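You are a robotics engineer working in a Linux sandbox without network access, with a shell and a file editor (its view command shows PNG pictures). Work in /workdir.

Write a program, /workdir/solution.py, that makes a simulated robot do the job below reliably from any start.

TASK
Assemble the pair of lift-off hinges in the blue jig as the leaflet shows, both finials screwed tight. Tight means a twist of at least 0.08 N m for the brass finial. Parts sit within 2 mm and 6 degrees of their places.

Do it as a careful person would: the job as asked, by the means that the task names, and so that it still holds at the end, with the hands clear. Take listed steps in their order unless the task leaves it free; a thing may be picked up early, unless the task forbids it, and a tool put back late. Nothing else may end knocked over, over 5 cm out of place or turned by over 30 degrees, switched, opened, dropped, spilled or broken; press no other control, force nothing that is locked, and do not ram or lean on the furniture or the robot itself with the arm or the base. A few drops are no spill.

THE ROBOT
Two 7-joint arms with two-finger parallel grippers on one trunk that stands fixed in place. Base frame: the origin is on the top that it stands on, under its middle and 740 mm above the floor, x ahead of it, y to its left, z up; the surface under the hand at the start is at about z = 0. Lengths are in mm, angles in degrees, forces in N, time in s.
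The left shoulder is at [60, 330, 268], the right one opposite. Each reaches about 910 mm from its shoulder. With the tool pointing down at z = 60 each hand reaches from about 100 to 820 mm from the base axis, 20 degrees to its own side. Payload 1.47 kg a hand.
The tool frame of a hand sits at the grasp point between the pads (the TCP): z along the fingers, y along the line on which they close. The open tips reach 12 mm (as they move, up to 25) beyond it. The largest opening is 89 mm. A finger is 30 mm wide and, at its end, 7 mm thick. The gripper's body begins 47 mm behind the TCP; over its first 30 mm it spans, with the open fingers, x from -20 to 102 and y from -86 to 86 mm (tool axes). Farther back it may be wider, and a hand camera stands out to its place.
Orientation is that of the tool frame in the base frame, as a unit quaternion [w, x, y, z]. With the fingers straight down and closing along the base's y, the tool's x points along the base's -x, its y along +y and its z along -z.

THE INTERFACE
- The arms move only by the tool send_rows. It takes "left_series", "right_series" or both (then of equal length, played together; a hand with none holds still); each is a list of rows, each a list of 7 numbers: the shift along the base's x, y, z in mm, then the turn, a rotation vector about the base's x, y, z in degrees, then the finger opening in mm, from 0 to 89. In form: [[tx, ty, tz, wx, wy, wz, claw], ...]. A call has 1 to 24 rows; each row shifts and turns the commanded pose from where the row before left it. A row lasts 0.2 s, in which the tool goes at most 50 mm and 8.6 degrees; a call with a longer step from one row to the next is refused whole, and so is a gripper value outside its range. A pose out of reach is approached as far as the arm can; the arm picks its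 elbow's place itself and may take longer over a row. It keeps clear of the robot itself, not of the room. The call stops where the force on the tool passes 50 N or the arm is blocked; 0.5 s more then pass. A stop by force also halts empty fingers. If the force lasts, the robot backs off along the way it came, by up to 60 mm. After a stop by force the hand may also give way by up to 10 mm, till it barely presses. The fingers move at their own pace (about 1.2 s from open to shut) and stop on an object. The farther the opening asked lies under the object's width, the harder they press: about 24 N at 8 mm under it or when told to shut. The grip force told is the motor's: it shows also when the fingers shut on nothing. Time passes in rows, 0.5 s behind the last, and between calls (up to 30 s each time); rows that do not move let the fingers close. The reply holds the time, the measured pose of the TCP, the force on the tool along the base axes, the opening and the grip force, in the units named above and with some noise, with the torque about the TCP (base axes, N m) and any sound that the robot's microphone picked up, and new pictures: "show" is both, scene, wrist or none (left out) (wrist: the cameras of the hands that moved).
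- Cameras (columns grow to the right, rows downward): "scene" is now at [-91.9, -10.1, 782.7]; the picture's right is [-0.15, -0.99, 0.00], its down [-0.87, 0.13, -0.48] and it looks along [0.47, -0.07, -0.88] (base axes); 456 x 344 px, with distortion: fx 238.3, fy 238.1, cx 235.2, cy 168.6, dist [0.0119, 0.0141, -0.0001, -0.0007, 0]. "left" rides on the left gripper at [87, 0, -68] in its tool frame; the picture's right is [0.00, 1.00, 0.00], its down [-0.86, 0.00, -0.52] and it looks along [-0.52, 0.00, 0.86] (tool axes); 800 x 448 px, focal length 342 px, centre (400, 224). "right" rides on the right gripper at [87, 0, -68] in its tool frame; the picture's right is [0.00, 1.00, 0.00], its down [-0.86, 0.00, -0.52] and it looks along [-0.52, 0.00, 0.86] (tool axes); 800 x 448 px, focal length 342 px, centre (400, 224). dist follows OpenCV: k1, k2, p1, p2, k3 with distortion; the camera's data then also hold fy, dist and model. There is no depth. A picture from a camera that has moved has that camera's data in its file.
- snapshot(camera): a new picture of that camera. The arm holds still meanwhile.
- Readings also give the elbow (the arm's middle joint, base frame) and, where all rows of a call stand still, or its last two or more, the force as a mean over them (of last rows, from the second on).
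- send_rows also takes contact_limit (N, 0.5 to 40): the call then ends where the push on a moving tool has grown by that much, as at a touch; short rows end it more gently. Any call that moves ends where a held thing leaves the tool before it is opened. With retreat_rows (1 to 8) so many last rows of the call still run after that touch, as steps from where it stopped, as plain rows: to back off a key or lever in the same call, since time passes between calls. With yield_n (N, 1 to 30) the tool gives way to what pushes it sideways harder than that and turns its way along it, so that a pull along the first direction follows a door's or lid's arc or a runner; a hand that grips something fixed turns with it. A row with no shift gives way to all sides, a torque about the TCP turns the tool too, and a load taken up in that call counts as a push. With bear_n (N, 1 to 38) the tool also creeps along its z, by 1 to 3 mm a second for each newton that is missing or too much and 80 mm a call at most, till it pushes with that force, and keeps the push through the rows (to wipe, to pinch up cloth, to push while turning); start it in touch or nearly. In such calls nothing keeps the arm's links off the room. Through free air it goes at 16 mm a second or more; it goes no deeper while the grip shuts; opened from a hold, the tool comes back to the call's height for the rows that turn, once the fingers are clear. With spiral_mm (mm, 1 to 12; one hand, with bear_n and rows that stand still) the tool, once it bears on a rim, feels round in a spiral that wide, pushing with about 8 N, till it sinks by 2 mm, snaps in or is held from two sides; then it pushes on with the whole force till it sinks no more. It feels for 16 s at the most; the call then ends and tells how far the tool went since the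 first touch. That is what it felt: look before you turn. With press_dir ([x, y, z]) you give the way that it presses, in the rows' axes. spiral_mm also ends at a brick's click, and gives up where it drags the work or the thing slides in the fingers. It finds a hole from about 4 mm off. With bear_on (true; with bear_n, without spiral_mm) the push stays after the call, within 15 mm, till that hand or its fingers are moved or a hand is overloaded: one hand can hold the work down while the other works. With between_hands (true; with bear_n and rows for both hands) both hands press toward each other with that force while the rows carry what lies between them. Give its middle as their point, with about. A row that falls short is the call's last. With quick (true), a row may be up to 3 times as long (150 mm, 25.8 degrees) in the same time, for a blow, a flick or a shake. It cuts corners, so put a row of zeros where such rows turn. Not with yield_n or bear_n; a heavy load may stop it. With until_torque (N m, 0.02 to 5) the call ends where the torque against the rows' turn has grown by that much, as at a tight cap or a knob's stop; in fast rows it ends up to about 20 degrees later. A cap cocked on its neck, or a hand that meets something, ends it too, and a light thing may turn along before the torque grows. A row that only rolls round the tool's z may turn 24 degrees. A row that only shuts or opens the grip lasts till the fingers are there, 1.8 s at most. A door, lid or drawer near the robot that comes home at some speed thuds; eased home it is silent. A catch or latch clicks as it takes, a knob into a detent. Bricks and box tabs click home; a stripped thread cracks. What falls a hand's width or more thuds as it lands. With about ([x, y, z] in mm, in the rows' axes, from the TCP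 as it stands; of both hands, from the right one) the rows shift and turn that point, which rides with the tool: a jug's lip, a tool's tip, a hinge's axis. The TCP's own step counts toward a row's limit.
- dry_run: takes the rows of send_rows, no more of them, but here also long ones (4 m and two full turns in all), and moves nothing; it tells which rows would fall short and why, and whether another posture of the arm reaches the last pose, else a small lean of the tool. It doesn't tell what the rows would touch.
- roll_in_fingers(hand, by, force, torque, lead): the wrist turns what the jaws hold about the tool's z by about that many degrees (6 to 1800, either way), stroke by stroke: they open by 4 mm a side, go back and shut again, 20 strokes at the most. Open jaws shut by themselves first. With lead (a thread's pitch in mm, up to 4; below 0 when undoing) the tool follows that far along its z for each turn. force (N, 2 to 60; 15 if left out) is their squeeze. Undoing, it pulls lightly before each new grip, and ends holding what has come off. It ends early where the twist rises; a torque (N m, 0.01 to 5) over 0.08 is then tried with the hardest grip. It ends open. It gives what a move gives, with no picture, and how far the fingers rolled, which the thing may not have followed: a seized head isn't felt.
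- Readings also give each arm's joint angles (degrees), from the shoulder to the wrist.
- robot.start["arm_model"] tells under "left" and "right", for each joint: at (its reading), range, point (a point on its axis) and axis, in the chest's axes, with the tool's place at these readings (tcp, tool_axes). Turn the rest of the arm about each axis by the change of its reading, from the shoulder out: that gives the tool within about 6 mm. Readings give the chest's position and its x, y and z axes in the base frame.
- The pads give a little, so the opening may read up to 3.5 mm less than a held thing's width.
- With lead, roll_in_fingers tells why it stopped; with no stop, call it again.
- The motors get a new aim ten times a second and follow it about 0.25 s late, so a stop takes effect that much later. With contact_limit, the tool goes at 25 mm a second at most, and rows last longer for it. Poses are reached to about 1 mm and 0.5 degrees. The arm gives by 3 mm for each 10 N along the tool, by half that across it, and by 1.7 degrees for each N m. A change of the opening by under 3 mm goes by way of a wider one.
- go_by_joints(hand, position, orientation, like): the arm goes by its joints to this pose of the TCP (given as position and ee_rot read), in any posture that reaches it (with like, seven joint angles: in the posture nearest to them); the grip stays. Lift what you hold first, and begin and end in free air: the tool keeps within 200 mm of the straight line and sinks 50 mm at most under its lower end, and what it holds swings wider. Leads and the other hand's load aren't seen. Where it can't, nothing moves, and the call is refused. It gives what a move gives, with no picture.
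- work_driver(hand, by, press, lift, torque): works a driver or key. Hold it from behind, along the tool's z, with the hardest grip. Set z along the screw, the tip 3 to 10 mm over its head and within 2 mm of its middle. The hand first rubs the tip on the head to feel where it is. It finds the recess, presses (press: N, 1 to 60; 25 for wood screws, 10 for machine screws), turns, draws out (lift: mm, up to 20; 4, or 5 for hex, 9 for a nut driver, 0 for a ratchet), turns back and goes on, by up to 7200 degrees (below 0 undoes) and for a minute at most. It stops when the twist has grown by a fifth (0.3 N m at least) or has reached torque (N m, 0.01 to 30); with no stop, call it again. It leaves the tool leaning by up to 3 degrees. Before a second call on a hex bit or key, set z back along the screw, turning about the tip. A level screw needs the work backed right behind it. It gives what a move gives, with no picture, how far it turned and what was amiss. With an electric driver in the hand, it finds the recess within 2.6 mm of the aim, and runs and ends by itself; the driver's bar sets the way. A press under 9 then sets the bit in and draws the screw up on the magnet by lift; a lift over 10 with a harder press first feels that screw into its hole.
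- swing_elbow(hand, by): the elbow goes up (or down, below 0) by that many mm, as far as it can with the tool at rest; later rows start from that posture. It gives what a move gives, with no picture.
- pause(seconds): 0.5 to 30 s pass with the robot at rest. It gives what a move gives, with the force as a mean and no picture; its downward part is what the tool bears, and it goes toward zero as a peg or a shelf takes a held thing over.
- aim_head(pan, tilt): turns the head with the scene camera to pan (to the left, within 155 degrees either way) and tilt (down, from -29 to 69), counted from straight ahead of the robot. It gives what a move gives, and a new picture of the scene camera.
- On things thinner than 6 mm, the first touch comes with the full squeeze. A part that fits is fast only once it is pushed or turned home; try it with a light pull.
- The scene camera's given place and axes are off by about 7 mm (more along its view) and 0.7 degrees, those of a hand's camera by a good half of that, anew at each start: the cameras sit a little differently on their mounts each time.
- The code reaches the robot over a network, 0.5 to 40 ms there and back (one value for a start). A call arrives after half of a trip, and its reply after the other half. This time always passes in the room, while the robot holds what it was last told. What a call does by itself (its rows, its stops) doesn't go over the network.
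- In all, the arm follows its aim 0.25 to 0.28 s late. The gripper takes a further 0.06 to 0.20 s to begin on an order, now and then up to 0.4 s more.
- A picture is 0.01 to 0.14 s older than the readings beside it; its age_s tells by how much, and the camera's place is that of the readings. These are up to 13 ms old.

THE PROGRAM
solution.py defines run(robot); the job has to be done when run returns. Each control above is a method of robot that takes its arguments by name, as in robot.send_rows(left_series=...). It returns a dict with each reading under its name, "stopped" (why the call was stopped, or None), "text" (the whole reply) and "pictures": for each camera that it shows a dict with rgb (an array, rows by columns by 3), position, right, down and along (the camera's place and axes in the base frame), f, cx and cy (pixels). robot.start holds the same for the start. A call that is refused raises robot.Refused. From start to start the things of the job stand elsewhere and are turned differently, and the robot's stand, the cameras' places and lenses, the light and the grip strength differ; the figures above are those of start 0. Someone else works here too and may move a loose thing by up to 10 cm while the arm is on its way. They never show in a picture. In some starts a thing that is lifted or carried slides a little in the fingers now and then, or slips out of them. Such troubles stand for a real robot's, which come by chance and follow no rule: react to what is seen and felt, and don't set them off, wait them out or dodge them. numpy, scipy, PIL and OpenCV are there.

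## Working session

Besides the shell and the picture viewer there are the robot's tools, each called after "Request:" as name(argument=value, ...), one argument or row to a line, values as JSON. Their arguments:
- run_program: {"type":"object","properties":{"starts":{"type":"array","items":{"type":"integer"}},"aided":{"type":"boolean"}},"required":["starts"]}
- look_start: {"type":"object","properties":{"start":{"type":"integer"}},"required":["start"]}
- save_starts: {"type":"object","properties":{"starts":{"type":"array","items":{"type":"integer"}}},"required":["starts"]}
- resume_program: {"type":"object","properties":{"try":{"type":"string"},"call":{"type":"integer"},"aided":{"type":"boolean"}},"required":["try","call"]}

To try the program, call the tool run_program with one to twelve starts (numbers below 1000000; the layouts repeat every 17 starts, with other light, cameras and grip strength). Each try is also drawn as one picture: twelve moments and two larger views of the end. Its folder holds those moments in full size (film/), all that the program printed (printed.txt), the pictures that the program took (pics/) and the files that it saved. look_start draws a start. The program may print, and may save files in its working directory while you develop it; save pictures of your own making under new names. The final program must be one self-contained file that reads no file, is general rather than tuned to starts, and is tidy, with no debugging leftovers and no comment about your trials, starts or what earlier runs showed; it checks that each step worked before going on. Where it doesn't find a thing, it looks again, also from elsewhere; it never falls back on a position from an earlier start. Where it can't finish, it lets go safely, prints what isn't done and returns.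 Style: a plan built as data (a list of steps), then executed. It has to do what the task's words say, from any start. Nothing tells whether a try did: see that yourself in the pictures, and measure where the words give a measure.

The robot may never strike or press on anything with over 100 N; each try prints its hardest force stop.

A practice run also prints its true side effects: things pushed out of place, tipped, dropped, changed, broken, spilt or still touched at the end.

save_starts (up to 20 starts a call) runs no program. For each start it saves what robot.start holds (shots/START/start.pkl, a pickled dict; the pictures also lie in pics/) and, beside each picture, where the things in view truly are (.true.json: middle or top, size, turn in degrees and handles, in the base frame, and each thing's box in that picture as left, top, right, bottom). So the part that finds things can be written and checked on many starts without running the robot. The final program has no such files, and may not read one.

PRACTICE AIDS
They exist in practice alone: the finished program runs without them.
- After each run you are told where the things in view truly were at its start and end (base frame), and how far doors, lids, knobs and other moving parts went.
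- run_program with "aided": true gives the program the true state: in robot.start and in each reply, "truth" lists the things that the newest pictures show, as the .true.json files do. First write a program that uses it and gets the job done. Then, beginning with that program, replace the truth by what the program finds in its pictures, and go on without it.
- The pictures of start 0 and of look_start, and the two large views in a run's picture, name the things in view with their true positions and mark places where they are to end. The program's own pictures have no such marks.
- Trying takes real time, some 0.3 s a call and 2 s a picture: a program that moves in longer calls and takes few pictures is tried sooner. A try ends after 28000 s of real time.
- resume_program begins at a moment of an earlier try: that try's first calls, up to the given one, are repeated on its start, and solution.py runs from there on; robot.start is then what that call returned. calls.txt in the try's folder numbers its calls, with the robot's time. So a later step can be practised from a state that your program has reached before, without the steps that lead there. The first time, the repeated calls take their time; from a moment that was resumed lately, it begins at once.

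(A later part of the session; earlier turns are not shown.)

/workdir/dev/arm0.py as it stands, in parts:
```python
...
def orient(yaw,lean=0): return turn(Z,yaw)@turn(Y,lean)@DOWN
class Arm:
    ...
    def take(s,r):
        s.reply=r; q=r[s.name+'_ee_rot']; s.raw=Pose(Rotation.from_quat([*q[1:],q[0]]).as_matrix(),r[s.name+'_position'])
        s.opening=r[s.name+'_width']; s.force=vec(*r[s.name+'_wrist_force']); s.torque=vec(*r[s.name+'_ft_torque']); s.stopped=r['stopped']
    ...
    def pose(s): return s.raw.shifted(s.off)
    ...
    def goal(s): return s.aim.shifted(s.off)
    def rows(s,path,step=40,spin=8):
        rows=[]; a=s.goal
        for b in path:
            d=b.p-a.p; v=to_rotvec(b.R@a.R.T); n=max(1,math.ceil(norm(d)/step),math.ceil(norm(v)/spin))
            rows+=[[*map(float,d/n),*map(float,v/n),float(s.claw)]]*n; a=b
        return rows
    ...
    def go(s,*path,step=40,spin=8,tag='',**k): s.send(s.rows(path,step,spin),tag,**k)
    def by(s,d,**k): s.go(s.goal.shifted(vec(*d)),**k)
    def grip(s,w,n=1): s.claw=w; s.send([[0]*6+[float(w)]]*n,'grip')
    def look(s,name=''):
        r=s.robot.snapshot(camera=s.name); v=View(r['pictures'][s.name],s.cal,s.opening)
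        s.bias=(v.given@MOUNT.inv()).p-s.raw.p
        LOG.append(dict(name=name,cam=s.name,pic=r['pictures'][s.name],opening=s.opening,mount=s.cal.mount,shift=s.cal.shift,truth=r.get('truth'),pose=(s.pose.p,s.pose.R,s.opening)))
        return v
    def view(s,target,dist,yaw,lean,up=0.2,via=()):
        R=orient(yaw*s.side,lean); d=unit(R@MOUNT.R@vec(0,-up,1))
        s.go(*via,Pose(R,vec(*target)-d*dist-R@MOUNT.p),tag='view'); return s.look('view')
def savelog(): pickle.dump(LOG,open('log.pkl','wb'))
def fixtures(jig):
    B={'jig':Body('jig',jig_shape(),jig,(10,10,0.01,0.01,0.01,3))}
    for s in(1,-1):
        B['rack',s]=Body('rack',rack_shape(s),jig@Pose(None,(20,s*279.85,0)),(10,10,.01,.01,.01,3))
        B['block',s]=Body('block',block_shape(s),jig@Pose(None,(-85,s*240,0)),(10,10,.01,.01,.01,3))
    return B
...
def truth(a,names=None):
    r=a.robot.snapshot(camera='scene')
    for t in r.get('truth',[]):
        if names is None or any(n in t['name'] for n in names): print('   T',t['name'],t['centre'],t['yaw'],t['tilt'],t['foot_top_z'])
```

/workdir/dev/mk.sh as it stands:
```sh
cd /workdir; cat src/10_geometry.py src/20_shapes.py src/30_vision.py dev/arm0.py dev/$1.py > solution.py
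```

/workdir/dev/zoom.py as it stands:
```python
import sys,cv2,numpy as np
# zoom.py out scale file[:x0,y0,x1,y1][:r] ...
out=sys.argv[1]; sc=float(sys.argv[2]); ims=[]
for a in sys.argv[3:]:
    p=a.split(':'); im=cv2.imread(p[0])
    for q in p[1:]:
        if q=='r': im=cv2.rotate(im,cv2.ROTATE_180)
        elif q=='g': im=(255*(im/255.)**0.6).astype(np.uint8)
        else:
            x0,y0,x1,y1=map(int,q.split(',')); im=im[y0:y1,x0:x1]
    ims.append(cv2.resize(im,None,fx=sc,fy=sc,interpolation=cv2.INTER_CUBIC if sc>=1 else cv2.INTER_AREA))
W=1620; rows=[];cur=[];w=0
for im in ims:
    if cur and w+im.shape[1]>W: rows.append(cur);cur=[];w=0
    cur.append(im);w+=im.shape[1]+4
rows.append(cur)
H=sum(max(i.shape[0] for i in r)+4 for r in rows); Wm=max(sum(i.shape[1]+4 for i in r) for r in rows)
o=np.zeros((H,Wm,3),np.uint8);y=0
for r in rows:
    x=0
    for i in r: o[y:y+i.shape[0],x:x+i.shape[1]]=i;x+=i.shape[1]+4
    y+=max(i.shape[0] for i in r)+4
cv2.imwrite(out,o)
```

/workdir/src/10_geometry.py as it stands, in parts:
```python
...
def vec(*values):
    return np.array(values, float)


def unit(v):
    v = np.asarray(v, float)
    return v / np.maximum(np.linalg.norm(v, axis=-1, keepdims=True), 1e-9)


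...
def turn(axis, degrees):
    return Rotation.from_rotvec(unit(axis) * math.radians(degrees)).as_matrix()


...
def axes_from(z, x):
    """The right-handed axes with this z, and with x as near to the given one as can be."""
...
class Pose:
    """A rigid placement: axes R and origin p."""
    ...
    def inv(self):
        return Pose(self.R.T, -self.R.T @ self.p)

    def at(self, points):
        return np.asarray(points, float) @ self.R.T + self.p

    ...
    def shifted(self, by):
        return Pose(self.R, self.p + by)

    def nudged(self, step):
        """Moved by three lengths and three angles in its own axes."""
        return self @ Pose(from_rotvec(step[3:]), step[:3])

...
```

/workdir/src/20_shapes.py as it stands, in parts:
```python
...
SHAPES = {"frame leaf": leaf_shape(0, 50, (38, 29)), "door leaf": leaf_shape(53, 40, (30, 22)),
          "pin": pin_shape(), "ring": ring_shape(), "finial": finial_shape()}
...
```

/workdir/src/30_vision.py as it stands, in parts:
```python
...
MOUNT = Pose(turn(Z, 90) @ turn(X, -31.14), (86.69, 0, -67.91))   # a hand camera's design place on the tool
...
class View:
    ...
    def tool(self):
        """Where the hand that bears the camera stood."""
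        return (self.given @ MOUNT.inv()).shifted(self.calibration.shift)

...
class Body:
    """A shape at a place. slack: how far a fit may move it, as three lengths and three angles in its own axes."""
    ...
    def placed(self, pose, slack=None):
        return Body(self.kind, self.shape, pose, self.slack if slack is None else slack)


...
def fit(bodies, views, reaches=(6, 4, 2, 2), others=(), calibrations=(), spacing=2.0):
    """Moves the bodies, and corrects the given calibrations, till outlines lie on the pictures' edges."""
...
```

View /workdir/start0/pics/000_scene.png

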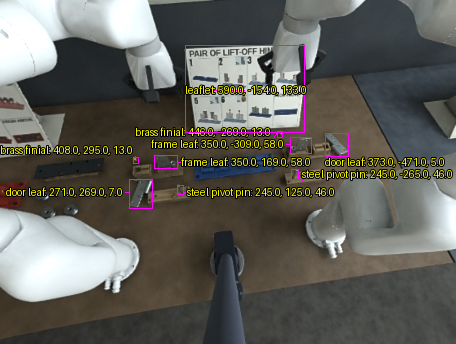

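```bash
cd /workdir && ls runs/009_start0 runs/009_start0/pics | head -80; cat runs/009_start0/printed.txt | tail -50; cat shots/0/pics/*scene.true.json | head -120; ls shots/0/pics
```

```text
runs/009_start0:
calls.txt
film
film.png
log.pkl
pics
printed.txt
solution.py

runs/009_start0/pics:
085_right.json
085_right.png
088_right.json
088_right.png
093_right.json
093_right.png
112_right.json
112_right.png
115_right.json
115_right.png
119_right.json
119_right.png
121_right.json
121_right.png
124_right.json
124_right.png
129_right.json
129_right.png
133_right.json
133_right.png
r  t84.0 p[ 246.6 -302.5  159.6] e[-0.4  1.3 -0.2] er[-0.3  0.2  0.2] F[ 0.  -0.5  0.2] T[ 0.   -0.01 -0.03] w29.5 g0.0  
r  t84.9 p[ 248.8 -302.9   88.9] e[ 1.8  0.9 -0.9] er[-0.2  0.4  0.1] F[1.3 0.1 0.2] T[ 0.02  0.04 -0.01] w29.5 g0.0  
[ 247.16409505 -302.99563667   23.99999091] 0.8091011724795155
r  t87.1 p[ 248.1 -301.9   49.2] e[ 0.9  1.1 -0.6] er[-0.2  0.2  0.2] F[ 0.8 -0.5 -0.3] T[ 0.    0.01 -0.03] w29.5 g0.1  
r grip t88.2 p[ 248.3 -301.9   49.3] e[ 1.1  1.1 -0.5] er[-0.2  0.1  0.2] F[ 1.2 -0.3  1.8] T[ 0.01 -0.03  0.  ] w15.7 g24.0  
r  t89.3 p[ 245.2 -300.6  167.4] e[-1.9  2.4 -2.5] er[-0.2  0.2  0.2] F[-0.1 -1.  -0.4] T[-0.02 -0.03  0.  ] w15.7 g24.3  
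r  t91.6 p[ 329.7 -135.9  153.8] e[-0.3  1.1 -0. ] er[-0.2  0.2  0.2] F[ 0.1 -0.2  0.5] T[0.01 0.01 0.  ] w15.7 g24.0  
r  t92.5 p[ 330.  -136.7  139.6] e[ 0.   0.3 -0.2] er[-0.2  0.2  0.2] F[ 0.6  0.2 -0.2] T[-0.01  0.04  0.  ] w15.7 g23.6  
r down t93.5 p[ 329.7 -136.   134.9] e[ 0.   0.7 -0.7] er[-0.2  0.2  0.2] F[-0.9 -0.4  0.5] T[ 0.    0.02 -0.01] w15.7 g24.0  
r down t94.4 p[ 330.9 -136.   131.2] e[ 1.2  0.7 -0.4] er[-0.2  0.2  0.2] F[ 0.1 -0.5 -0.6] T[-0.02  0.04 -0.03] w15.7 g23.7  
r down t95.3 p[ 330.6 -136.4  126.9] e[ 0.9  0.3 -0.7] er[-0.2  0.2  0.2] F[-0.3  0.8  0.1] T[0.   0.05 0.01] w15.7 g23.7  
r down t96.3 p[ 330.3 -136.6  122.6] e[ 0.6  0.1 -1. ] er[-0.2  0.2  0.2] F[-0.4 -0.8 -0.7] T[ 0.   -0.02 -0.01] w15.7 g23.5  
r down t97.2 p[ 329.9 -136.5  118.4] e[ 0.2  0.2 -1.2] er[-0.2  0.2  0.2] F[-0.4 -0.1  0.5] T[ 0.    0.   -0.01] w15.7 g23.9  
r down t98.1 p[ 329.9 -136.   114.3] e[ 0.2  0.7 -1.3] er[-0.2  0.2  0.2] F[-0.4  0.7 -0.2] T[-0.01  0.01 -0.04] w15.7 g23.9  
r down t99.0 p[ 329.3 -135.9  110.2] e[-0.4  0.8 -1.4] er[-0.2  0.2  0.2] F[-0.2  0.8  0.2] T[-0.02  0.    0.  ] w15.7 g24.2  
r down t100.0 p[ 329.6 -135.9  106.3] e[-0.1  0.8 -1.3] er[-0.2  0.2  0.2] F[ 0.1 -0.2  0.2] T[-0.01 -0.01 -0.01] w15.7 g24.3  
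r down t100.9 p[ 330.5 -135.9  103.2] e[ 0.8  0.8 -0.4] er[-0.2  0.2  0.2] F[ 0.5 -0.4 -0.2] T[ 0.   -0.01  0.  ] w15.7 g23.9  
r down t101.8 p[ 330.3 -136.9   99.7] e[ 0.6 -0.2  0.1] er[-0.2  0.2  0.2] F[-0.3  0.9  0.5] T[ 0.04 -0.04  0.  ] w15.7 g24.0  
r down t102.7 p[ 330.4 -136.8   94.8] e[ 0.7 -0.1 -0.8] er[-0.2  0.2  0.2] F[-0.2  0.9  0.5] T[ 0.   -0.03 -0.01] w15.7 g23.9  
r down t103.7 p[ 329.3 -136.5   91.1] e[-0.4  0.2 -0.5] er[-0.2  0.2  0.2] F[-0.3  0.4  0.1] T[ 0.02  0.02 -0.01] w15.7 g24.0  
r down t104.6 p[ 329.4 -136.3   87.1] e[-0.3  0.4 -0.5] er[-0.2  0.2  0.2] F[-0.1  0.6  0. ] T[ 0.02 -0.02 -0.02] w15.7 g24.3  
r down t105.5 p[ 329.5 -136.3   82.9] e[-0.2  0.4 -0.7] er[-0.2  0.2  0.2] F[0.7 0.3 0. ] T[ 0.01 -0.01  0.04] w15.7 g24.2  
r down t106.6 p[ 330.2 -135.7   82.2] e[0.5 1.  2.6] er[-0.2  0.2  0.2] F[0.  0.4 0.2] T[ 0.01 -0.02  0.02] w15.7 g23.6 stopped in row 2 (right hand): the force on the tool changed by as much as was asked; the commanded pose now lies on the row's line, as far along as the tool got 
r grip t107.8 p[ 329.3 -136.1   82.3] e[-1.1  0.   0.1] er[0. 0. 0.] F[ 0.1 -0.9 -0.3] T[-0.02  0.01  0.02] w23.7 g0.0  
r  t108.7 p[ 329.8 -136.9  161.7] e[-0.6 -0.8 -0.5] er[ 0.  -0.2  0. ] F[ 0.6 -0.7  0.1] T[ 0.03 -0.02 -0.02] w23.7 g0.0  
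r  t111.4 p[ 349.9 -398.9  197.8] e[-0.1  1.1 -2.2] er[-0.1  0.1  0.2] F[ 0.8  0.  -0.2] T[0.03 0.   0.06] w43.8 g0.0  
r view t114.0 p[ 373.8 -533.9   82. ] e[-1.   0.4  0.3] er[ 0.   0.  -0.1] F[-0.6  0.8 -0.5] T[ 0.    0.02 -0.01] w43.8 g0.1  
r view t116.3 p[ 319.1 -496.    80.6] e[-0.5 -0.3 -1.1] er[0.1 0.2 0. ] F[-0.1  0.  -0.6] T[0.01 0.   0.04] w43.8 g0.0  
[ 413.65260294 -437.9175324     6.77102385] [[ 0.37628971  0.06926176 -0.92390955]
 [-0.91581531 -0.12321692 -0.38223017]
 [-0.14031522  0.9899598   0.01706573]] 0.8004847890670135
G [[ 0.92404412  0.38228584 -0.        ]
 [ 0.38228584 -0.92404412 -0.        ]
 [-0.          0.         -1.        ]]
r  t117.7 p[ 398.3 -469.8   73.9] e[-1.3 -0.3 -1. ] er[-0. -0.  0.] F[ 0.  -1.  -0.6] T[ 0.02 -0.01 -0.02] w43.8 g0.0  
r  t119.3 p[ 398.2 -470.4   30.6] e[-1.5 -0.9 -0.2] er[-0.1 -0.   0. ] F[0.8 0.3 0.1] T[ 0.03  0.   -0.03] w43.8 g0.0  
r touch t121.5 p[ 399.2 -470.4   24.2] e[-0.5 -0.9  3.4] er[ 0.  -0.1  0. ] F[-0.6 -0.7 -0.1] T[ 0.02  0.   -0.04] w43.8 g0.1 stopped in row 8 (right hand): the force on the tool changed by as much as was asked; the commanded pose now lies on the row's line, as far along as the tool got 
r  t122.2 p[ 399.  -470.2   25. ] e[-0.2  0.2 -0.4] er[-0.1  0.1  0.1] F[ 0.4 -0.9 -0.7] T[ 0.   -0.01 -0.01] w43.8 g0.0  
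r grip t123.5 p[ 399.1 -470.2   25.3] e[-0.1  0.2 -0.1] er[-0.1  0.1  0.1] F[-0.5  1.1  2.1] T[0.04 0.   0.  ] w31.0 g24.2  
r  t124.9 p[ 399.6 -469.2   55.1] e[ 0.7  0.6 -0.1] er[-0.1 -0.   0.1] F[ 0.2  0.3 -1.2] T[ 0.01 -0.03  0.01] w31.0 g24.4  
r  t126.7 p[ 397.5 -469.6  255. ] e[-1.4  0.2 -0.2] er[-0.1 -0.   0.1] F[ 0.2  0.6 -1.8] T[ 0.   -0.05 -0.01] w31.0 g24.1  
{"time_s": 0.0, "things": [{"name": "frame leaf", "centre": [350.0, 169.0, 58.0], "size": [58.0, 16.0, 100.0], "yaw": 90.0, "tilt": 0, "foot_top_z": [8.0, 108.0], "box": [154, 155, 177, 168]}, {"name": "steel pivot pin", "centre": [245.0, 125.0, 46.0], "size": [8.0, 8.0, 76.0], "yaw": -90.0, "tilt": 0, "foot_top_z": [8.0, 84.0], "box": [177, 185, 183, 194]}, {"name": "door leaf", "centre": [271.0, 269.0, 7.0], "size": [48.0, 16.0, 100.0], "yaw": 69.0, "tilt": 85, "foot_top_z": [-6.0, 20.0], "box": [129, 179, 152, 208]}, {"name": "frame leaf", "centre": [350.0, -309.0, 58.0], "size": [58.0, 16.0, 100.0], "yaw": -90.0, "tilt": 0, "foot_top_z": [8.0, 108.0], "box": [290, 137, 311, 153]}, {"name": "steel pivot pin", "centre": [245.0, -265.0, 46.0], "size": [8.0, 8.0, 76.0], "yaw": -90.0, "tilt": 0, "foot_top_z": [8.0, 84.0], "box": [291, 169, 298, 179]}, {"name": "door leaf", "centre": [373.0, -471.0, 5.0], "size": [48.0, 16.0, 100.0], "yaw": -67.0, "tilt": 90, "foot_top_z": [-6.0, 17.0], "box": [325, 133, 348, 156]}, {"name": "brass finial", "centre": [408.0, 295.0, 13.0], "size": [17.0, 17.0, 26.0], "yaw": -129.0, "tilt": 0, "foot_top_z": [0.0, 26.0], "box": [133, 157, 138, 163]}, {"name": "brass finial", "centre": [446.0, -269.0, 13.0], "size": [17.0, 17.0, 26.0], "yaw": 63.0, "tilt": 0, "foot_top_z": [0.0, 26.0], "box": [277, 131, 282, 137]}, {"name": "leaflet", "centre": [590.0, -154.0, 133.0], "size": [420.0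, 193.0, 265.0], "yaw": -95.0, "tilt": 0, "foot_top_z": [0.0, 265.0], "box": [185, 45, 304, 132]}]}000_left.json
000_left.png
000_left.true.json
000_right.json
000_right.png
000_right.true.json
000_scene.json
000_scene.png
000_scene.true.json
```

```bash
cd /workdir && python3 dev/zoom.py /tmp/a.png 1 runs/009_start0/pics/115_right.png runs/009_start0/pics/119_right.png runs/009_start0/pics/124_right.png runs/009_start0/pics/129_right.png runs/009_start0/pics/133_right.png start0/pics/000_left.png; tail -30 runs/009_start0/calls.txt
```

```text
82 97.2 s send_rows
83 98.1 s send_rows
84 99.0 s send_rows
85 100.0 s send_rows
86 100.9 s send_rows
87 101.8 s send_rows
88 102.7 s send_rows
89 103.7 s send_rows
90 104.6 s send_rows
91 105.5 s send_rows
92 106.6 s send_rows
93 106.6 s snapshot
94 107.8 s send_rows
95 108.7 s send_rows
96 108.7 s snapshot
97 111.4 s send_rows
98 114.0 s send_rows
99 114.0 s snapshot
100 116.3 s send_rows
101 116.4 s snapshot
102 117.7 s send_rows
103 117.7 s snapshot
104 119.3 s send_rows
105 121.5 s send_rows
106 122.2 s send_rows
107 123.5 s send_rows
108 123.5 s snapshot
109 124.9 s send_rows
110 126.7 s send_rows
111 126.7 s snapshot
```

View /tmp/a.png

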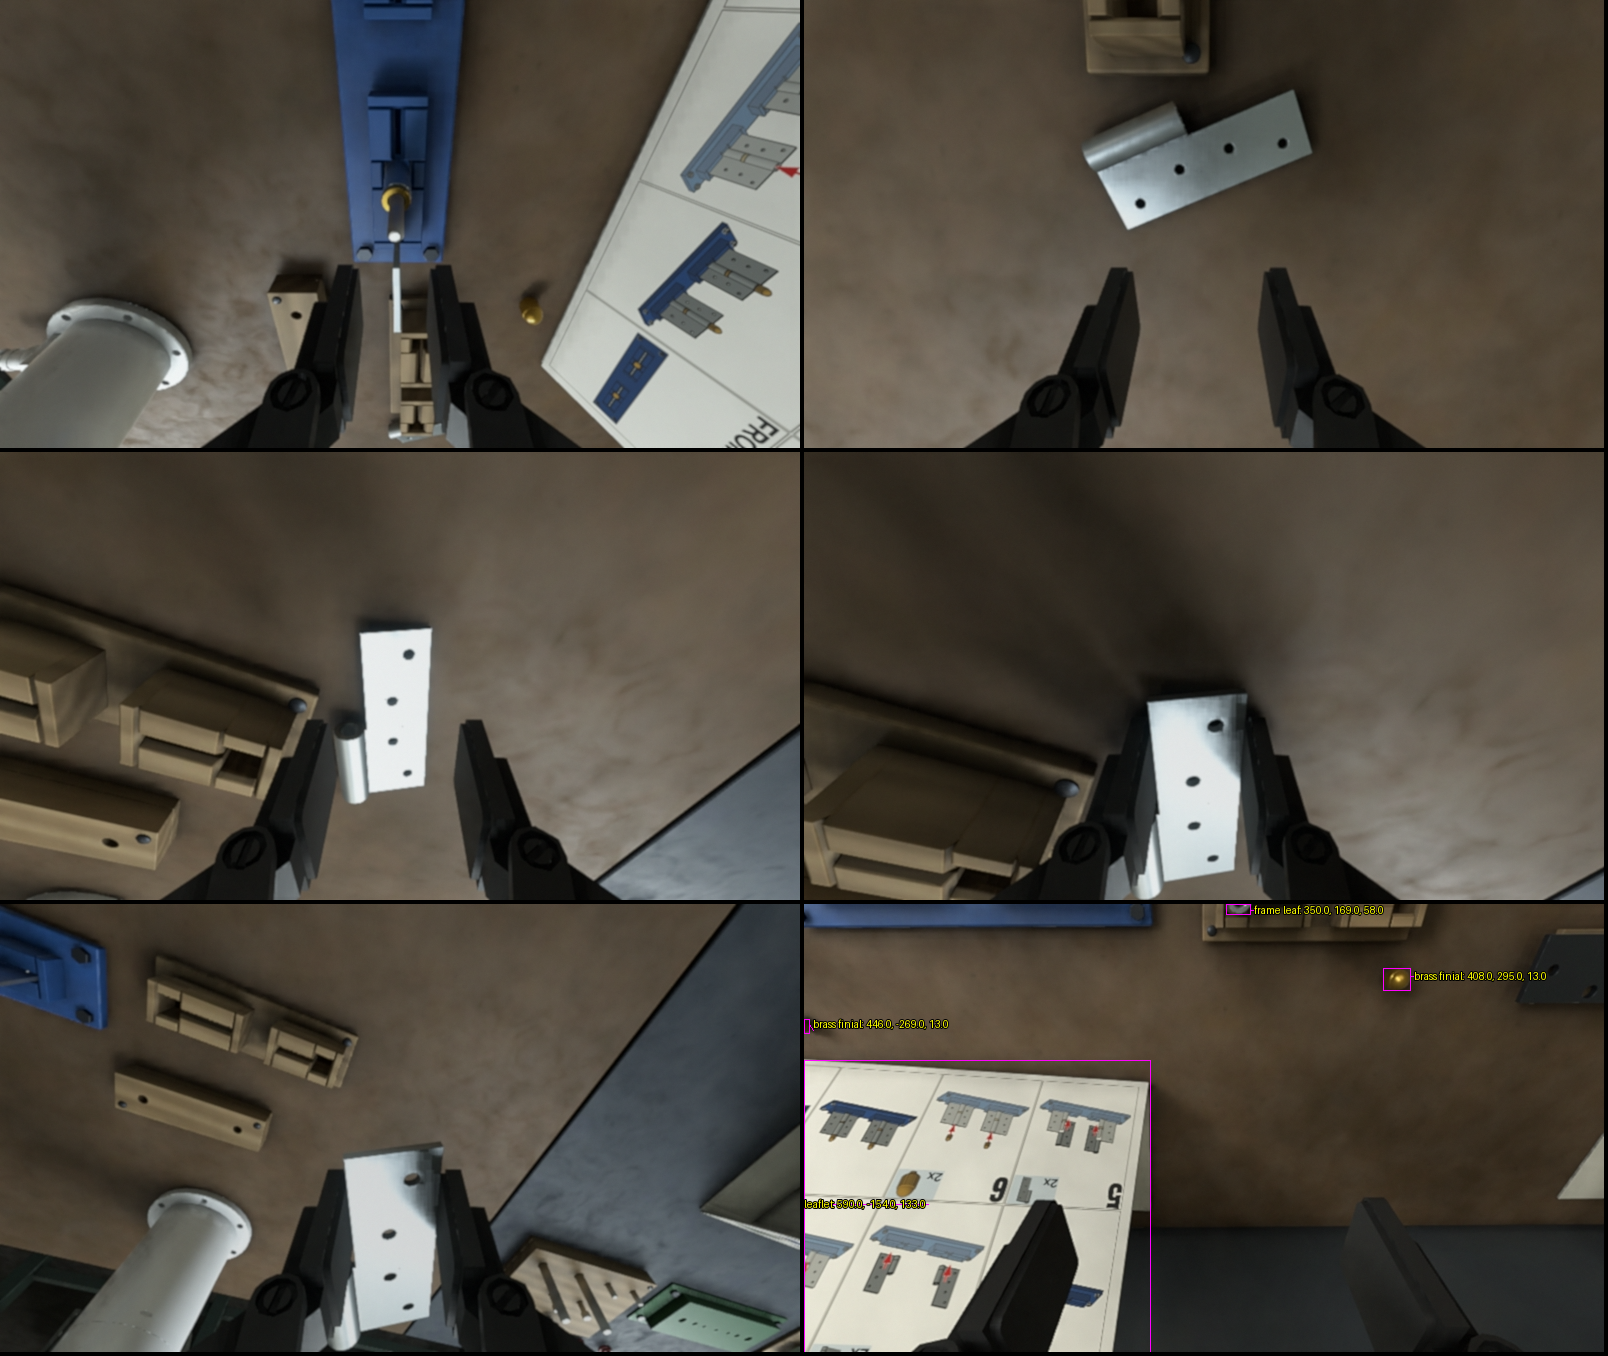

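```bash
cd /workdir && cat > dev/common.py <<'EOF'
def setup(robot):
    np.set_printoptions(suppress=True)
    L,R=Arm(robot,'left'),Arm(robot,'right')
    L.cal.mount=vec(-2.09, -1.75, 5.4, -0.5, 0.13, 0.29); L.cal.shift=vec(-0.53, -0.27, 1.94); L.bias=vec(0.13, 0.08, 0.31)
    R.cal.mount=vec(1.58,-0.29,0.40,-0.22,0.07,-0.14); R.cal.shift=vec(0.2,0.3,0.4); R.bias=vec(0.29, -0.47, -0.54)
    B=fixtures(Pose(None,(330,-70.95,0)))
    L.claw=L.opening; R.claw=R.opening
    return L,R,B
def dry(a,*path):
    r=a.robot.dry_run(**{a.name+'_series':a.rows(path,400,80)}); print('dry',a.name,r['text'][:400]); return 'every row' in r['text']
def show(n,P): print(n,P.p.round(2).tolist(),P.R.round(3).tolist())
def joints(a): print('   J',a.name,a.reply[a.name+'_joint angles'],a.reply[a.name+'_elbow'])
EOF
echo 'cd /workdir; cat src/10_geometry.py src/20_shapes.py src/30_vision.py dev/arm0.py dev/common.py dev/$1.py > solution.py' > dev/mk.sh
cat > dev/e7.py <<'EOF'
def run(robot):
    L,R,B=setup(robot); J=B['jig'].pose
    R.claw=0
    G=Pose(axes_from(-Z,vec(0.924,0.382,0)),(399.1,-470.2,25.3))
    leaf=Pose(axes_from(vec(-0.924,-0.382,0.017),vec(0.376,-0.916,-0.140)),(413.65,-437.92,6.77))
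    held=G.inv()@leaf; show('held0',held)
    v=R.look('held'); D=Body('door',SHAPES['door leaf'],v.tool@held,(3,3,3,8,8,8)); fit([D],[v],(10,6,4,2,2)); held=v.tool.inv()@D.pose; show('held1',held); print(D.support,np.sqrt(np.diag(D.spread)).round(2))
    H=Pose(orient(-270,-45),(290,-50,260))
    path=[Pose(orient(-215),(330,-300,280)),Pose(orient(-270,-20),(300,-180,280)),H]
    dry(R,*path); R.go(*path,tag='present'); joints(R)
    v=R.look('present'); D.pose=v.tool@held; fit([D],[v]); show('held2',v.tool.inv()@D.pose); print(D.support)
    def grasp(): 
        P=D.pose; x=P.R[:,0]*np.sign(P.R[0,0])
        return Pose(axes_from(-P.R[:,2],x),P.at((26,0,97)))
    T=grasp(); show('T',T); L.claw=24
    path=[Pose(orient(135),(320,280,320)),T.nudged(vec(0,0,-90,0,0,0))]
    dry(L,*path,T); L.go(*path,tag='near'); joints(L)
    v2=L.look('near'); D2=D.placed(D.pose); fit([D2],[v2]); show('by left',D2.pose); show('by right',D.pose); print(D2.support)
    L.go(T.nudged(vec(0,0,-40,0,0,0)),step=15); v3=L.look('nearer')
    fit([D],[v,v2,v3]); show('both',D.pose); print(D.support)
    T=grasp(); dry(L,T); L.go(T,step=5,contact_limit=5,tag='in'); L.look('in'); R.look('in')
    L.grip(0); R.take(L.reply); print(R.force,R.torque)
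    R.grip(50); v4=L.look('got'); v5=R.look('got')
    R.go(R.goal.nudged(vec(0,0,-60,0,0,0)),step=10); v6=R.look('back'); v7=L.look('got2')
    for n,V in (('own',[v7]),('other',[v6]),('both',[v6,v7])):
        E=D.placed(D.pose); fit([E],V); show(n,v7.tool.inv()@E.pose); print(E.support,np.sqrt(np.diag(E.spread)).round(2))
    robot.snapshot(camera='scene')
    savelog()
EOF
sh dev/mk.sh e7
```

```text
(no output)
```

Request:
resume_program(
  try="runs/009_start0",
  call=110,
  aided=true,
)

```text
start 0: the program ran to its end; ended at 143 s after 21 calls; force stops 0; side effects: lift door is still touched; picture: runs/010_start0/film.png
truly, at the start (base frame, mm): frame leaf middle [350.0, 169.0, 58.0], turned 90.0 degrees; steel pivot pin middle [245.0, 125.0, 46.0], turned -90.0 degrees; door leaf middle [271.0, 269.0, 7.0], turned 69.0 degrees; frame leaf middle [350.0, -309.0, 58.0], turned -90.0 degrees; steel pivot pin middle [245.0, -265.0, 46.0], turned -90.0 degrees; door leaf middle [373.0, -471.0, 5.0], turned -67.0 degrees; brass finial middle [408.0, 295.0, 13.0], turned -129.0 degrees; brass finial middle [446.0, -269.0, 13.0], turned 63.0 degrees; leaflet middle [590.0, -154.0, 133.0], turned -95.0 degrees
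truly, at the end (base frame, mm): frame leaf middle [350.0, 169.0, 58.0], turned 90.0 degrees; steel pivot pin middle [245.0, 125.0, 46.0], turned -90.0 degrees; brass bearing ring middle [237.0, 155.0, 27.0], turned -97.0 degrees; door leaf middle [271.0, 269.0, 7.0], turned 69.0 degrees; frame leaf middle [330.0, -157.0, 60.0], turned -89.0 degrees; steel pivot pin middle [330.0, -137.0, 60.0], turned -90.0 degrees; brass bearing ring middle [330.0, -137.0, 60.0], turned -104.0 degrees; door leaf middle [298.0, -19.0, 262.0], turned 173.0 degrees; brass finial middle [408.0, 295.0, 13.0], turned -129.0 degrees; brass finial middle [446.0, -269.0, 13.0], turned 63.0 degrees; leaflet middle [590.0, -154.0, 133.0], turned -95.0 degrees
held0 [25.78, -24.27, 18.53] [[-0.002, 0.017, -1.0], [0.99, 0.14, -0.0], [0.14, -0.99, -0.017]]
held1 [27.25, -23.28, 15.86] [[-0.013, -0.004, -1.0], [0.984, 0.176, -0.013], [0.176, -0.984, 0.001]]
0.7127936407568295 [0.09 0.64 0.41 0.23 0.09 0.54]
dry right every row is in reach
r present t131.9 p[289.6 -49.6 258.9] e[-0.4  0.4 -1.1] er[-0.   0.3 -0.1] F[-0.3 -0.1 -1.1] T[-0.07 -0.02  0.  ] w31.1 g23.6  
   J right [34.4, -41.0, -0.3, 158.9, 52.9, 47.1, 92.0] [-62.7, -417.4, 523.6]
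held2 [25.89, -23.77, 18.03] [[-0.006, 0.009, -1.0], [0.985, 0.175, -0.004], [0.175, -0.985, -0.01]]
0.5543554067459766
T [288.57, 16.46, 294.0] [[0.985, -0.172, -0.01], [-0.13, -0.701, -0.701], [0.113, 0.692, -0.713]]
dry left every row is in reach
l near t135.1 p[288.8  80.  359. ] e[-0.7  0.5  0.8] er[ 0.4  0.  -0.1] F[ 0.5 -0.2  0. ] T[ 0.01  0.01 -0.01] w24.1 g0.1  
   J left [7.3, -47.9, 9.9, 145.6, 52.0, 75.9, -6.2] [-121.0, 345.5, 502.9]
by left [312.87, -56.59, 229.45] [[-0.986, -0.166, 0.007], [0.123, -0.698, 0.705], [-0.112, 0.696, 0.709]]
by right [313.18, -54.91, 227.77] [[-0.985, -0.172, 0.01], [0.13, -0.701, 0.701], [-0.113, 0.692, 0.713]]
0.7517146521242933
l  t136.4 p[287.5  45.2 322.2] e[-1.5  0.7 -0.3] er[ 0.3 -0.  -0.2] F[ 0.4  0.5 -0.4] T[-0.05 -0.02  0.01] w24.1 g0.1  
both [312.73, -58.32, 228.49] [[-0.985, -0.17, 0.002], [0.121, -0.691, 0.713], [-0.119, 0.703, 0.701]]
0.5571830903411658
dry left every row is in reach
l in t138.8 p[286.5  13.5 294.1] e[-0.9 -0.5  0.7] er[ 0.3 -0.1 -0.2] F[ 0.5 -0.6 -0.2] T[-0.01 -0.01  0.01] w24.1 g0.1  
l grip t140.2 p[286.6  13.7 293.8] e[-0.7 -0.4  0.5] er[ 0.3 -0.   0. ] F[-0.3 -0.2 -0.3] T[0.01 0.1  0.06] w3.4 g21.2  
[-0.3 -0.3 -1.2] [-0.05 -0.06 -0.09]
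r grip t141.3 p[290.3 -49.4 258.7] e[ 0.   0.4 -1.2] er[-0.   0.  -0.3] F[0.2 0.2 0.6] T[ 0.    0.02 -0.01] w50.4 g0.0  
r  t143.1 p[291.1 -94.  301.6] e[ 0.8 -1.8 -0.9] er[ 0.   0.  -0.3] F[0.3 0.7 0.2] T[ 0.01  0.02 -0.03] w50.4 g0.0  
own [25.81, -0.52, 96.76] [[-1.0, 0.004, 0.009], [0.004, 1.0, 0.005], [-0.009, 0.005, -1.0]]
0.7287297309164624 [0.53 0.17 0.37 0.12 0.34 0.18]
other [27.18, -2.67, 96.11] [[-1.0, -0.014, 0.013], [-0.014, 1.0, 0.023], [-0.013, 0.022, -1.0]]
0.6640121415472112 [0.19 1.01 0.36 0.56 0.16 0.9 ]
both [27.6, -0.6, 95.66] [[-1.0, 0.0, 0.008], [0.0, 1.0, 0.007], [-0.008, 0.007, -1.0]]
0.5887419296294376 [0.16 0.18 0.12 0.12 0.14 0.21]
```

```bash
cd /workdir && ls runs/010_start0/pics/*.png; python3 dev/zoom.py /tmp/a.png 1 $(ls runs/010_start0/pics/*.png | tail -8)
```

```text
runs/010_start0/pics/134_right.png
runs/010_start0/pics/138_right.png
runs/010_start0/pics/141_left.png
runs/010_start0/pics/143_left.png
runs/010_start0/pics/147_left.png
runs/010_start0/pics/148_right.png
runs/010_start0/pics/151_left.png
runs/010_start0/pics/152_right.png
runs/010_start0/pics/154_right.png
runs/010_start0/pics/155_left.png
runs/010_start0/pics/156_scene.png
```

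View /tmp/a.png

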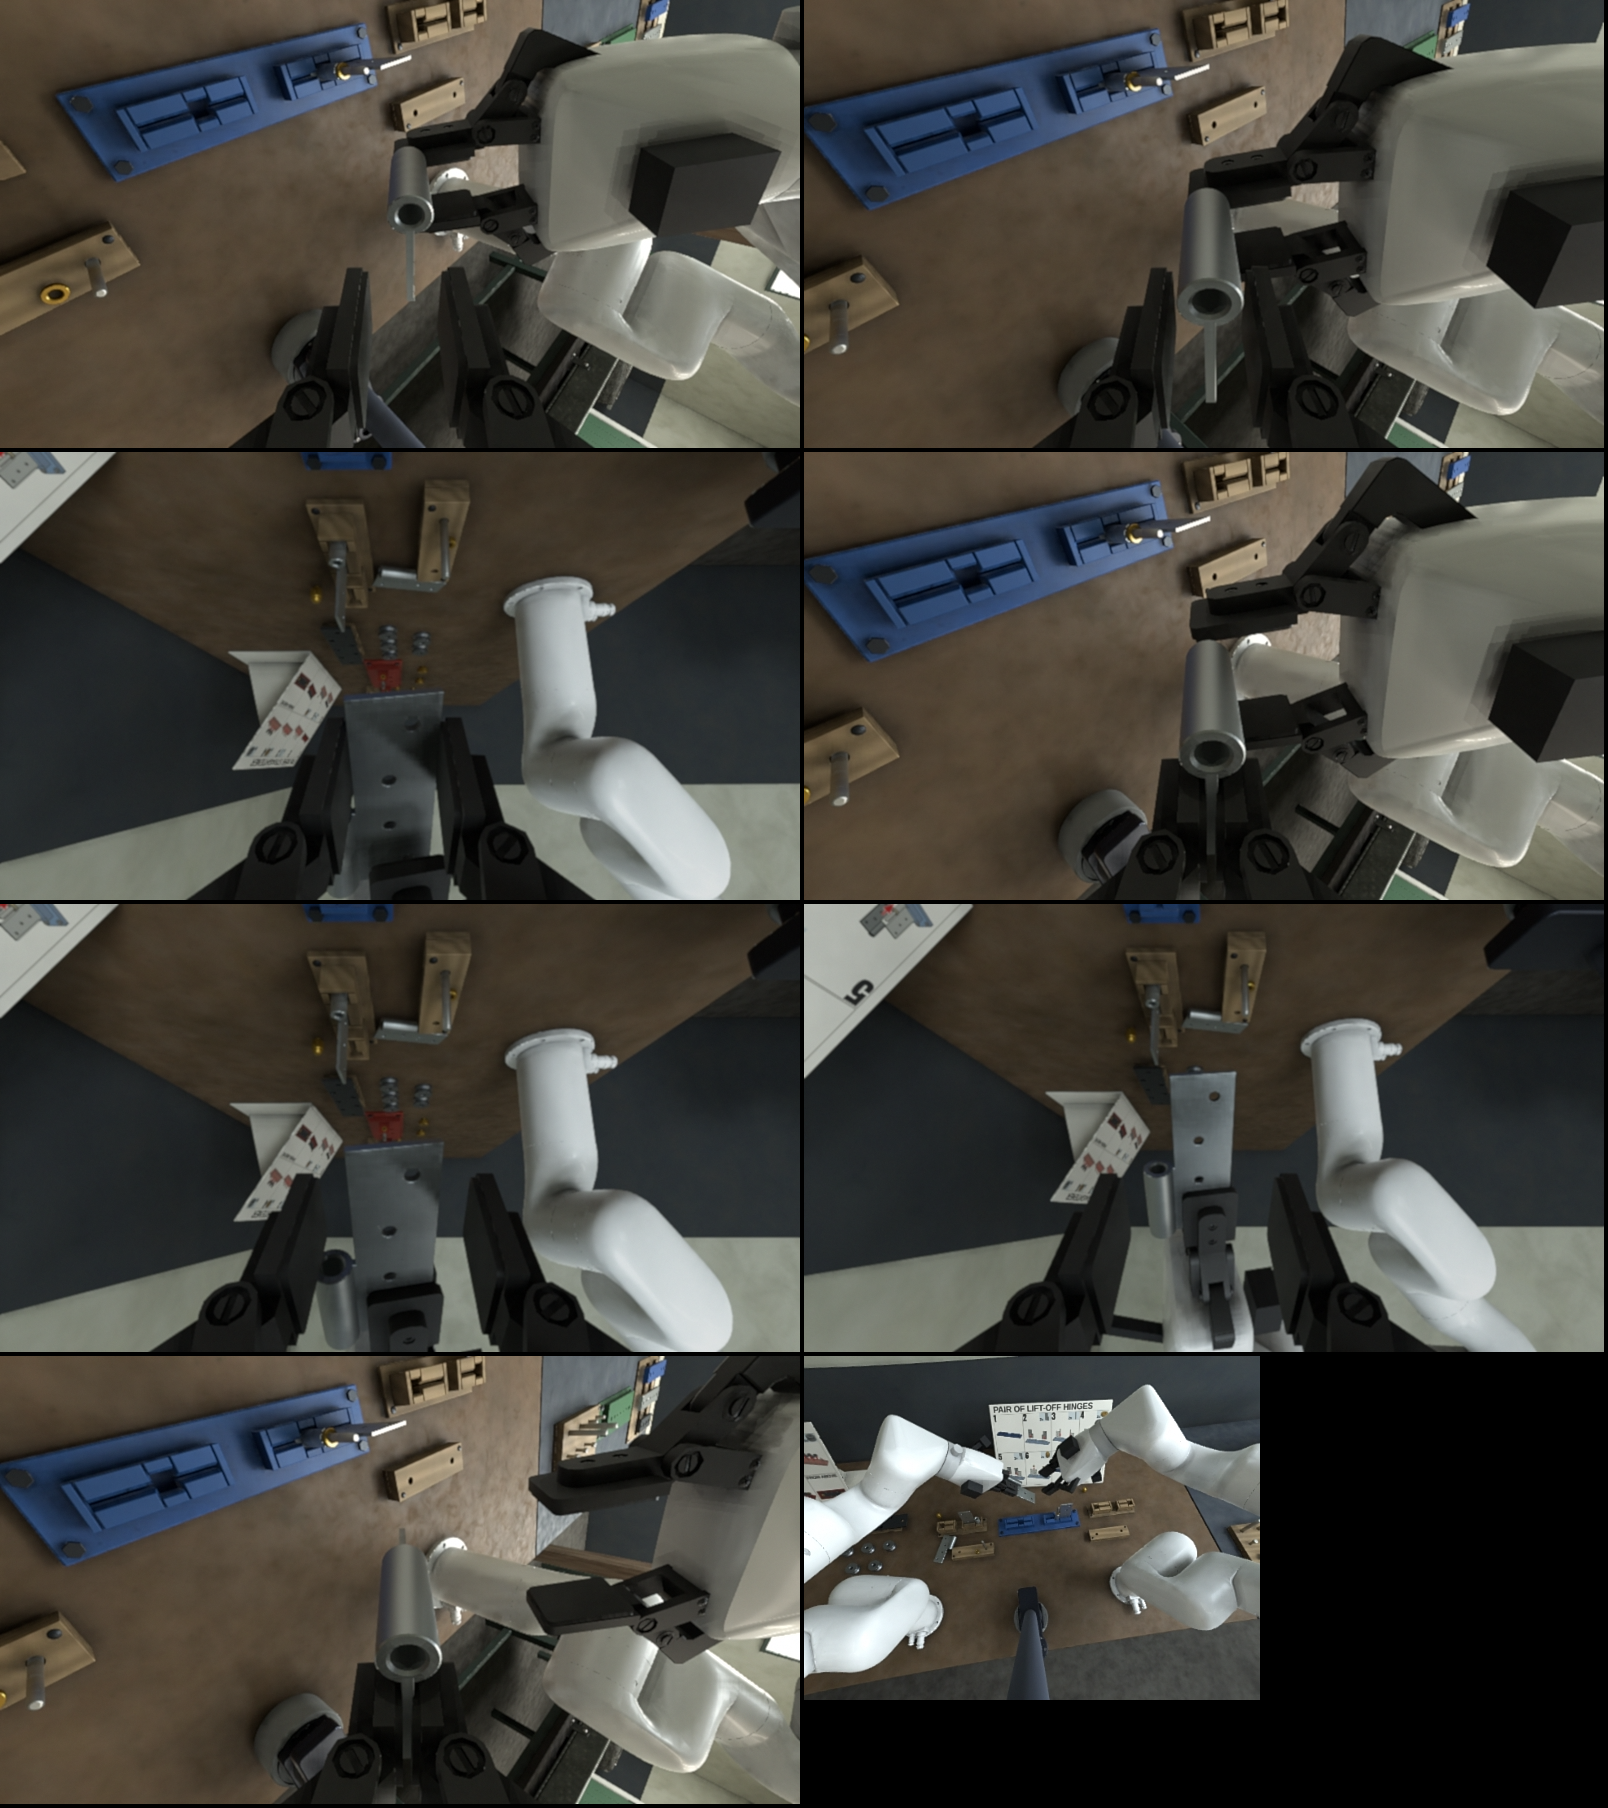

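```bash
cd /workdir && tail -3 runs/010_start0/calls.txt; cat > dev/e8.py <<'EOF'
def run(robot):
    L,R,B=setup(robot); J=B['jig'].pose
    L.claw=0; R.claw=34
    R.go(Pose(orient(-200),(340,-330,280)),Pose(orient(-90),(380,-330,250)))
    held=Pose(axes_from(vec(0.009,0.005,-1),vec(-1,0.004,-0.009)),(26.2,-0.3,96.5))
    goal=J@Pose(turn(Z,90),(0,-66,10))
    T=goal@held.inv(); show('T',T)
    L.go(Pose(orient(135),(320,0,300)),T.shifted(vec(0,0,110)))
    v=L.look('over')
    fr=Body('frame',SHAPES['frame leaf'],J@Pose(turn(Z,-90),(0,-66,10)),(1,1,.01,1,1,2))
    pin=Body('pin',SHAPES['pin'],J@Pose(None,(0,-66,22)),(1,1,.01,1,1,.01))
    ring=Body('ring',SHAPES['ring'],J@Pose(None,(0,-66,57)),(1,1,.01,1,1,.01))
    D=Body('door',SHAPES['door leaf'],v.tool@held,(2,.5,2,.5,2,.5))
    fit([D,pin,ring,fr],[v],(4,2,2),others=[B['jig']]); show('held',v.tool.inv()@D.pose); show('pin',pin.pose); print(D.support,pin.support,ring.support,fr.support)
    L.go(T.shifted(vec(0,0,42)),step=10); v=L.look('close')
    for i in range(14):
        L.by((0,0,-4),step=2,contact_limit=6,tag='down')
        if L.stopped: break
    L.look('in')
    L.grip(20); L.by((0,0,60)); L.look('done'); L.go(Pose(orient(90),(330,250,280)))
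    t=vec(446,-269,13)
    V=[R.view(t,130,90,0),R.view(t,130,45,-15),R.view(t,110,130,-10,up=0.1)]
    F=Body('finial',SHAPES['finial'],Pose(None,(446,-269,0)),(3,3,.01,.01,.01,.01)); fit([F],V); print(F.pose.p,F.support)
    O=orient(-90); g=F.pose.p+vec(0,0,25+7)
    R.go(Pose(O,g+vec(0,0,50))); R.go(Pose(O,g),step=10,contact_limit=5); R.grip(0); R.look('held'); R.by((0,0,150)); R.look('lifted')
    # show it to the other camera
    R.go(Pose(orient(-90,30),(330,-60,230)))
    p=R.pose.at((0,0,22))
    L.claw=80
    for yaw,lean in((270,-20),(250,-35)):
        O2=orient(yaw,lean)
    for yaw,lean in((90,35),(90,55)):
        O2=orient(yaw,lean); d=unit(O2@MOUNT.R@vec(0,-.3,1)); P=Pose(O2,p-d*130-O2@MOUNT.p)
        if dry(L,P): L.go(P,contact_limit=8); L.look('side')
    truth(L)
    savelog()
EOF
sh dev/mk.sh e8
```

```text
129 143.1 s snapshot
130 143.2 s snapshot
131 143.2 s snapshot
```

Request:
resume_program(
  try="runs/010_start0",
  call=129,
  aided=true,
)

```text
start 0: the program ran to its end; ended at 198 s after 43 calls; force stops 0; side effects: lift finial is still touched; picture: runs/011_start0/film.png
truly, at the start (base frame, mm): frame leaf middle [350.0, 169.0, 58.0], turned 90.0 degrees; steel pivot pin middle [245.0, 125.0, 46.0], turned -90.0 degrees; door leaf middle [271.0, 269.0, 7.0], turned 69.0 degrees; frame leaf middle [350.0, -309.0, 58.0], turned -90.0 degrees; steel pivot pin middle [245.0, -265.0, 46.0], turned -90.0 degrees; door leaf middle [373.0, -471.0, 5.0], turned -67.0 degrees; brass finial middle [408.0, 295.0, 13.0], turned -129.0 degrees; brass finial middle [446.0, -269.0, 13.0], turned 63.0 degrees; leaflet middle [590.0, -154.0, 133.0], turned -95.0 degrees
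truly, at the end (base frame, mm): frame leaf middle [350.0, 169.0, 58.0], turned 90.0 degrees; steel pivot pin middle [245.0, 125.0, 46.0], turned -90.0 degrees; brass bearing ring middle [237.0, 155.0, 27.0], turned -97.0 degrees; door leaf middle [271.0, 269.0, 7.0], turned 69.0 degrees; frame leaf middle [330.0, -157.0, 60.0], turned -90.0 degrees; brass bearing ring middle [330.0, -137.0, 60.0], turned -104.0 degrees; door leaf middle [330.0, -121.0, 60.0], turned 90.0 degrees; brass finial middle [408.0, 295.0, 13.0], turned -129.0 degrees; brass finial middle [330.0, -52.0, 213.0], turned 59.0 degrees; leaflet middle [590.0, -154.0, 133.0], turned -95.0 degrees
8 p[ 330.1 -109.5  105.9] e[-0.3  0.1  5.7] er[ 0.1 -0.2  0.1] F[ 1.   0.5 -0.2] T[ 0.01 -0.05  0.  ] w2.9 g21.6 stopped in row 2 (left hand): the force on the tool changed by as much as was asked; the commanded pose now lies on the row's line, as far along as the tool got 
l grip t167.7 p[ 329.  -109.7  105.4] e[-0.9  0.1 -0.4] er[-0.3  0.3 -0.2] F[-0.1  0.3  0.3] T[ 0.    0.   -0.01] w20.1 g0.1  
l  t168.6 p[ 329.4 -110.   164.9] e[-0.5 -0.2 -0.9] er[-0.2  0.2 -0. ] F[-0.2 -0.3  0. ] T[-0.04  0.05  0.  ] w20.1 g0.1  
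l  t171.2 p[329.5 250.3 279.3] e[-0.5  0.3 -0.7] er[-0.7  0.4 -0.3] F[0.1 1.  0.2] T[-0.03  0.01 -0.01] w20.1 g0.2  
r view t172.8 p[ 448.8 -309.2   70.6] e[2.8 2.4 3.2] er[0.  0.3 0.1] F[-0.3 -0.4  0.2] T[0.02 0.02 0.  ] w34.7 g0.0  
r view t174.6 p[ 465.6 -288.    77.2] e[0.5 0.1 0.7] er[-0. -0.  0.] F[0.5 0.2 0.5] T[0.04 0.   0.02] w34.7 g0.1  
r view t177.4 p[ 426.7 -293.1   51.6] e[2.1 1.5 0.8] er[ 0.1  0.  -0. ] F[ 0.4  0.7 -1.3] T[ 0.03  0.   -0.01] w34.7 g0.1  
[ 446.0580305  -269.65157718   -0.00009691] 0.7622379162793856
r  t179.2 p[ 447.3 -269.3   83.6] e[1.2 0.3 1.6] er[-0.1  0.2  0.3] F[-0.5 -0.4  0.3] T[0.02 0.01 0.  ] w34.7 g0.0  
r  t181.7 p[ 447.3 -268.    32.6] e[1.2 1.6 0.6] er[-0.1  0.2  0.1] F[-0.1  0.   0. ] T[0.03 0.   0.01] w34.7 g0.0  
r grip t183.0 p[ 447.2 -268.    32.6] e[1.1 1.6 0.6] er[-0.1  0.2  0.1] F[-0.7 -0.3 -0.8] T[ 0.   -0.04  0.04] w16.6 g24.1  
r  t184.4 p[ 447.8 -268.9  185.3] e[1.4 0.5 3. ] er[0.2 0.  0.2] F[ 0.2 -0.7 -0.3] T[ 0.01  0.04 -0.02] w16.6 g24.0  
r  t186.3 p[330.7 -61.  232.1] e[ 0.7 -1.   2.1] er[-0.1  0.2  0.2] F[-1.  -0.7 -1. ] T[ 0.01 -0.01 -0.03] w16.6 g23.7  
dry left every row is in reach
l  t195.9 p[330.5  28.5 232.3] e[-0.1  0.7  2.9] er[-0.6  0.1 -0.1] F[0.  1.9 1.2] T[-0.28  0.03  0.01] w79.8 g0.0  
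dry left every row is in reach
l  t197.6 p[330.4  28.8 201.9] e[-0.1  0.2 -0. ] er[-0.2 -0.  -0.5] F[-0.6 -0.8 -0.5] T[ 0.   -0.01  0.  ] w79.8 g0.1  
   T frame leaf [350.0, 169.0, 58.0] 90.0 0 [8.0, 108.0]
   T steel pivot pin [245.0, 125.0, 46.0] -90.0 0 [8.0, 84.0]
   T door leaf [271.0, 269.0, 7.0] 69.0 85 [-6.0, 20.0]
   T frame leaf [330.0, -157.0, 60.0] -90.0 0 [10.0, 110.0]
   T brass bearing ring [330.0, -137.0, 60.0] -104.0 0 [57.0, 63.0]
   T door leaf [330.0, -121.0, 60.0] 90.0 0 [10.0, 110.0]
   T brass finial [408.0, 295.0, 13.0] -129.0 0 [0.0, 26.0]
   T brass finial [330.0, -52.0, 213.0] 59.0 30 [196.0, 230.0]
   T leaflet [590.0, -154.0, 133.0] -95.0 0 [0.0, 265.0]
```

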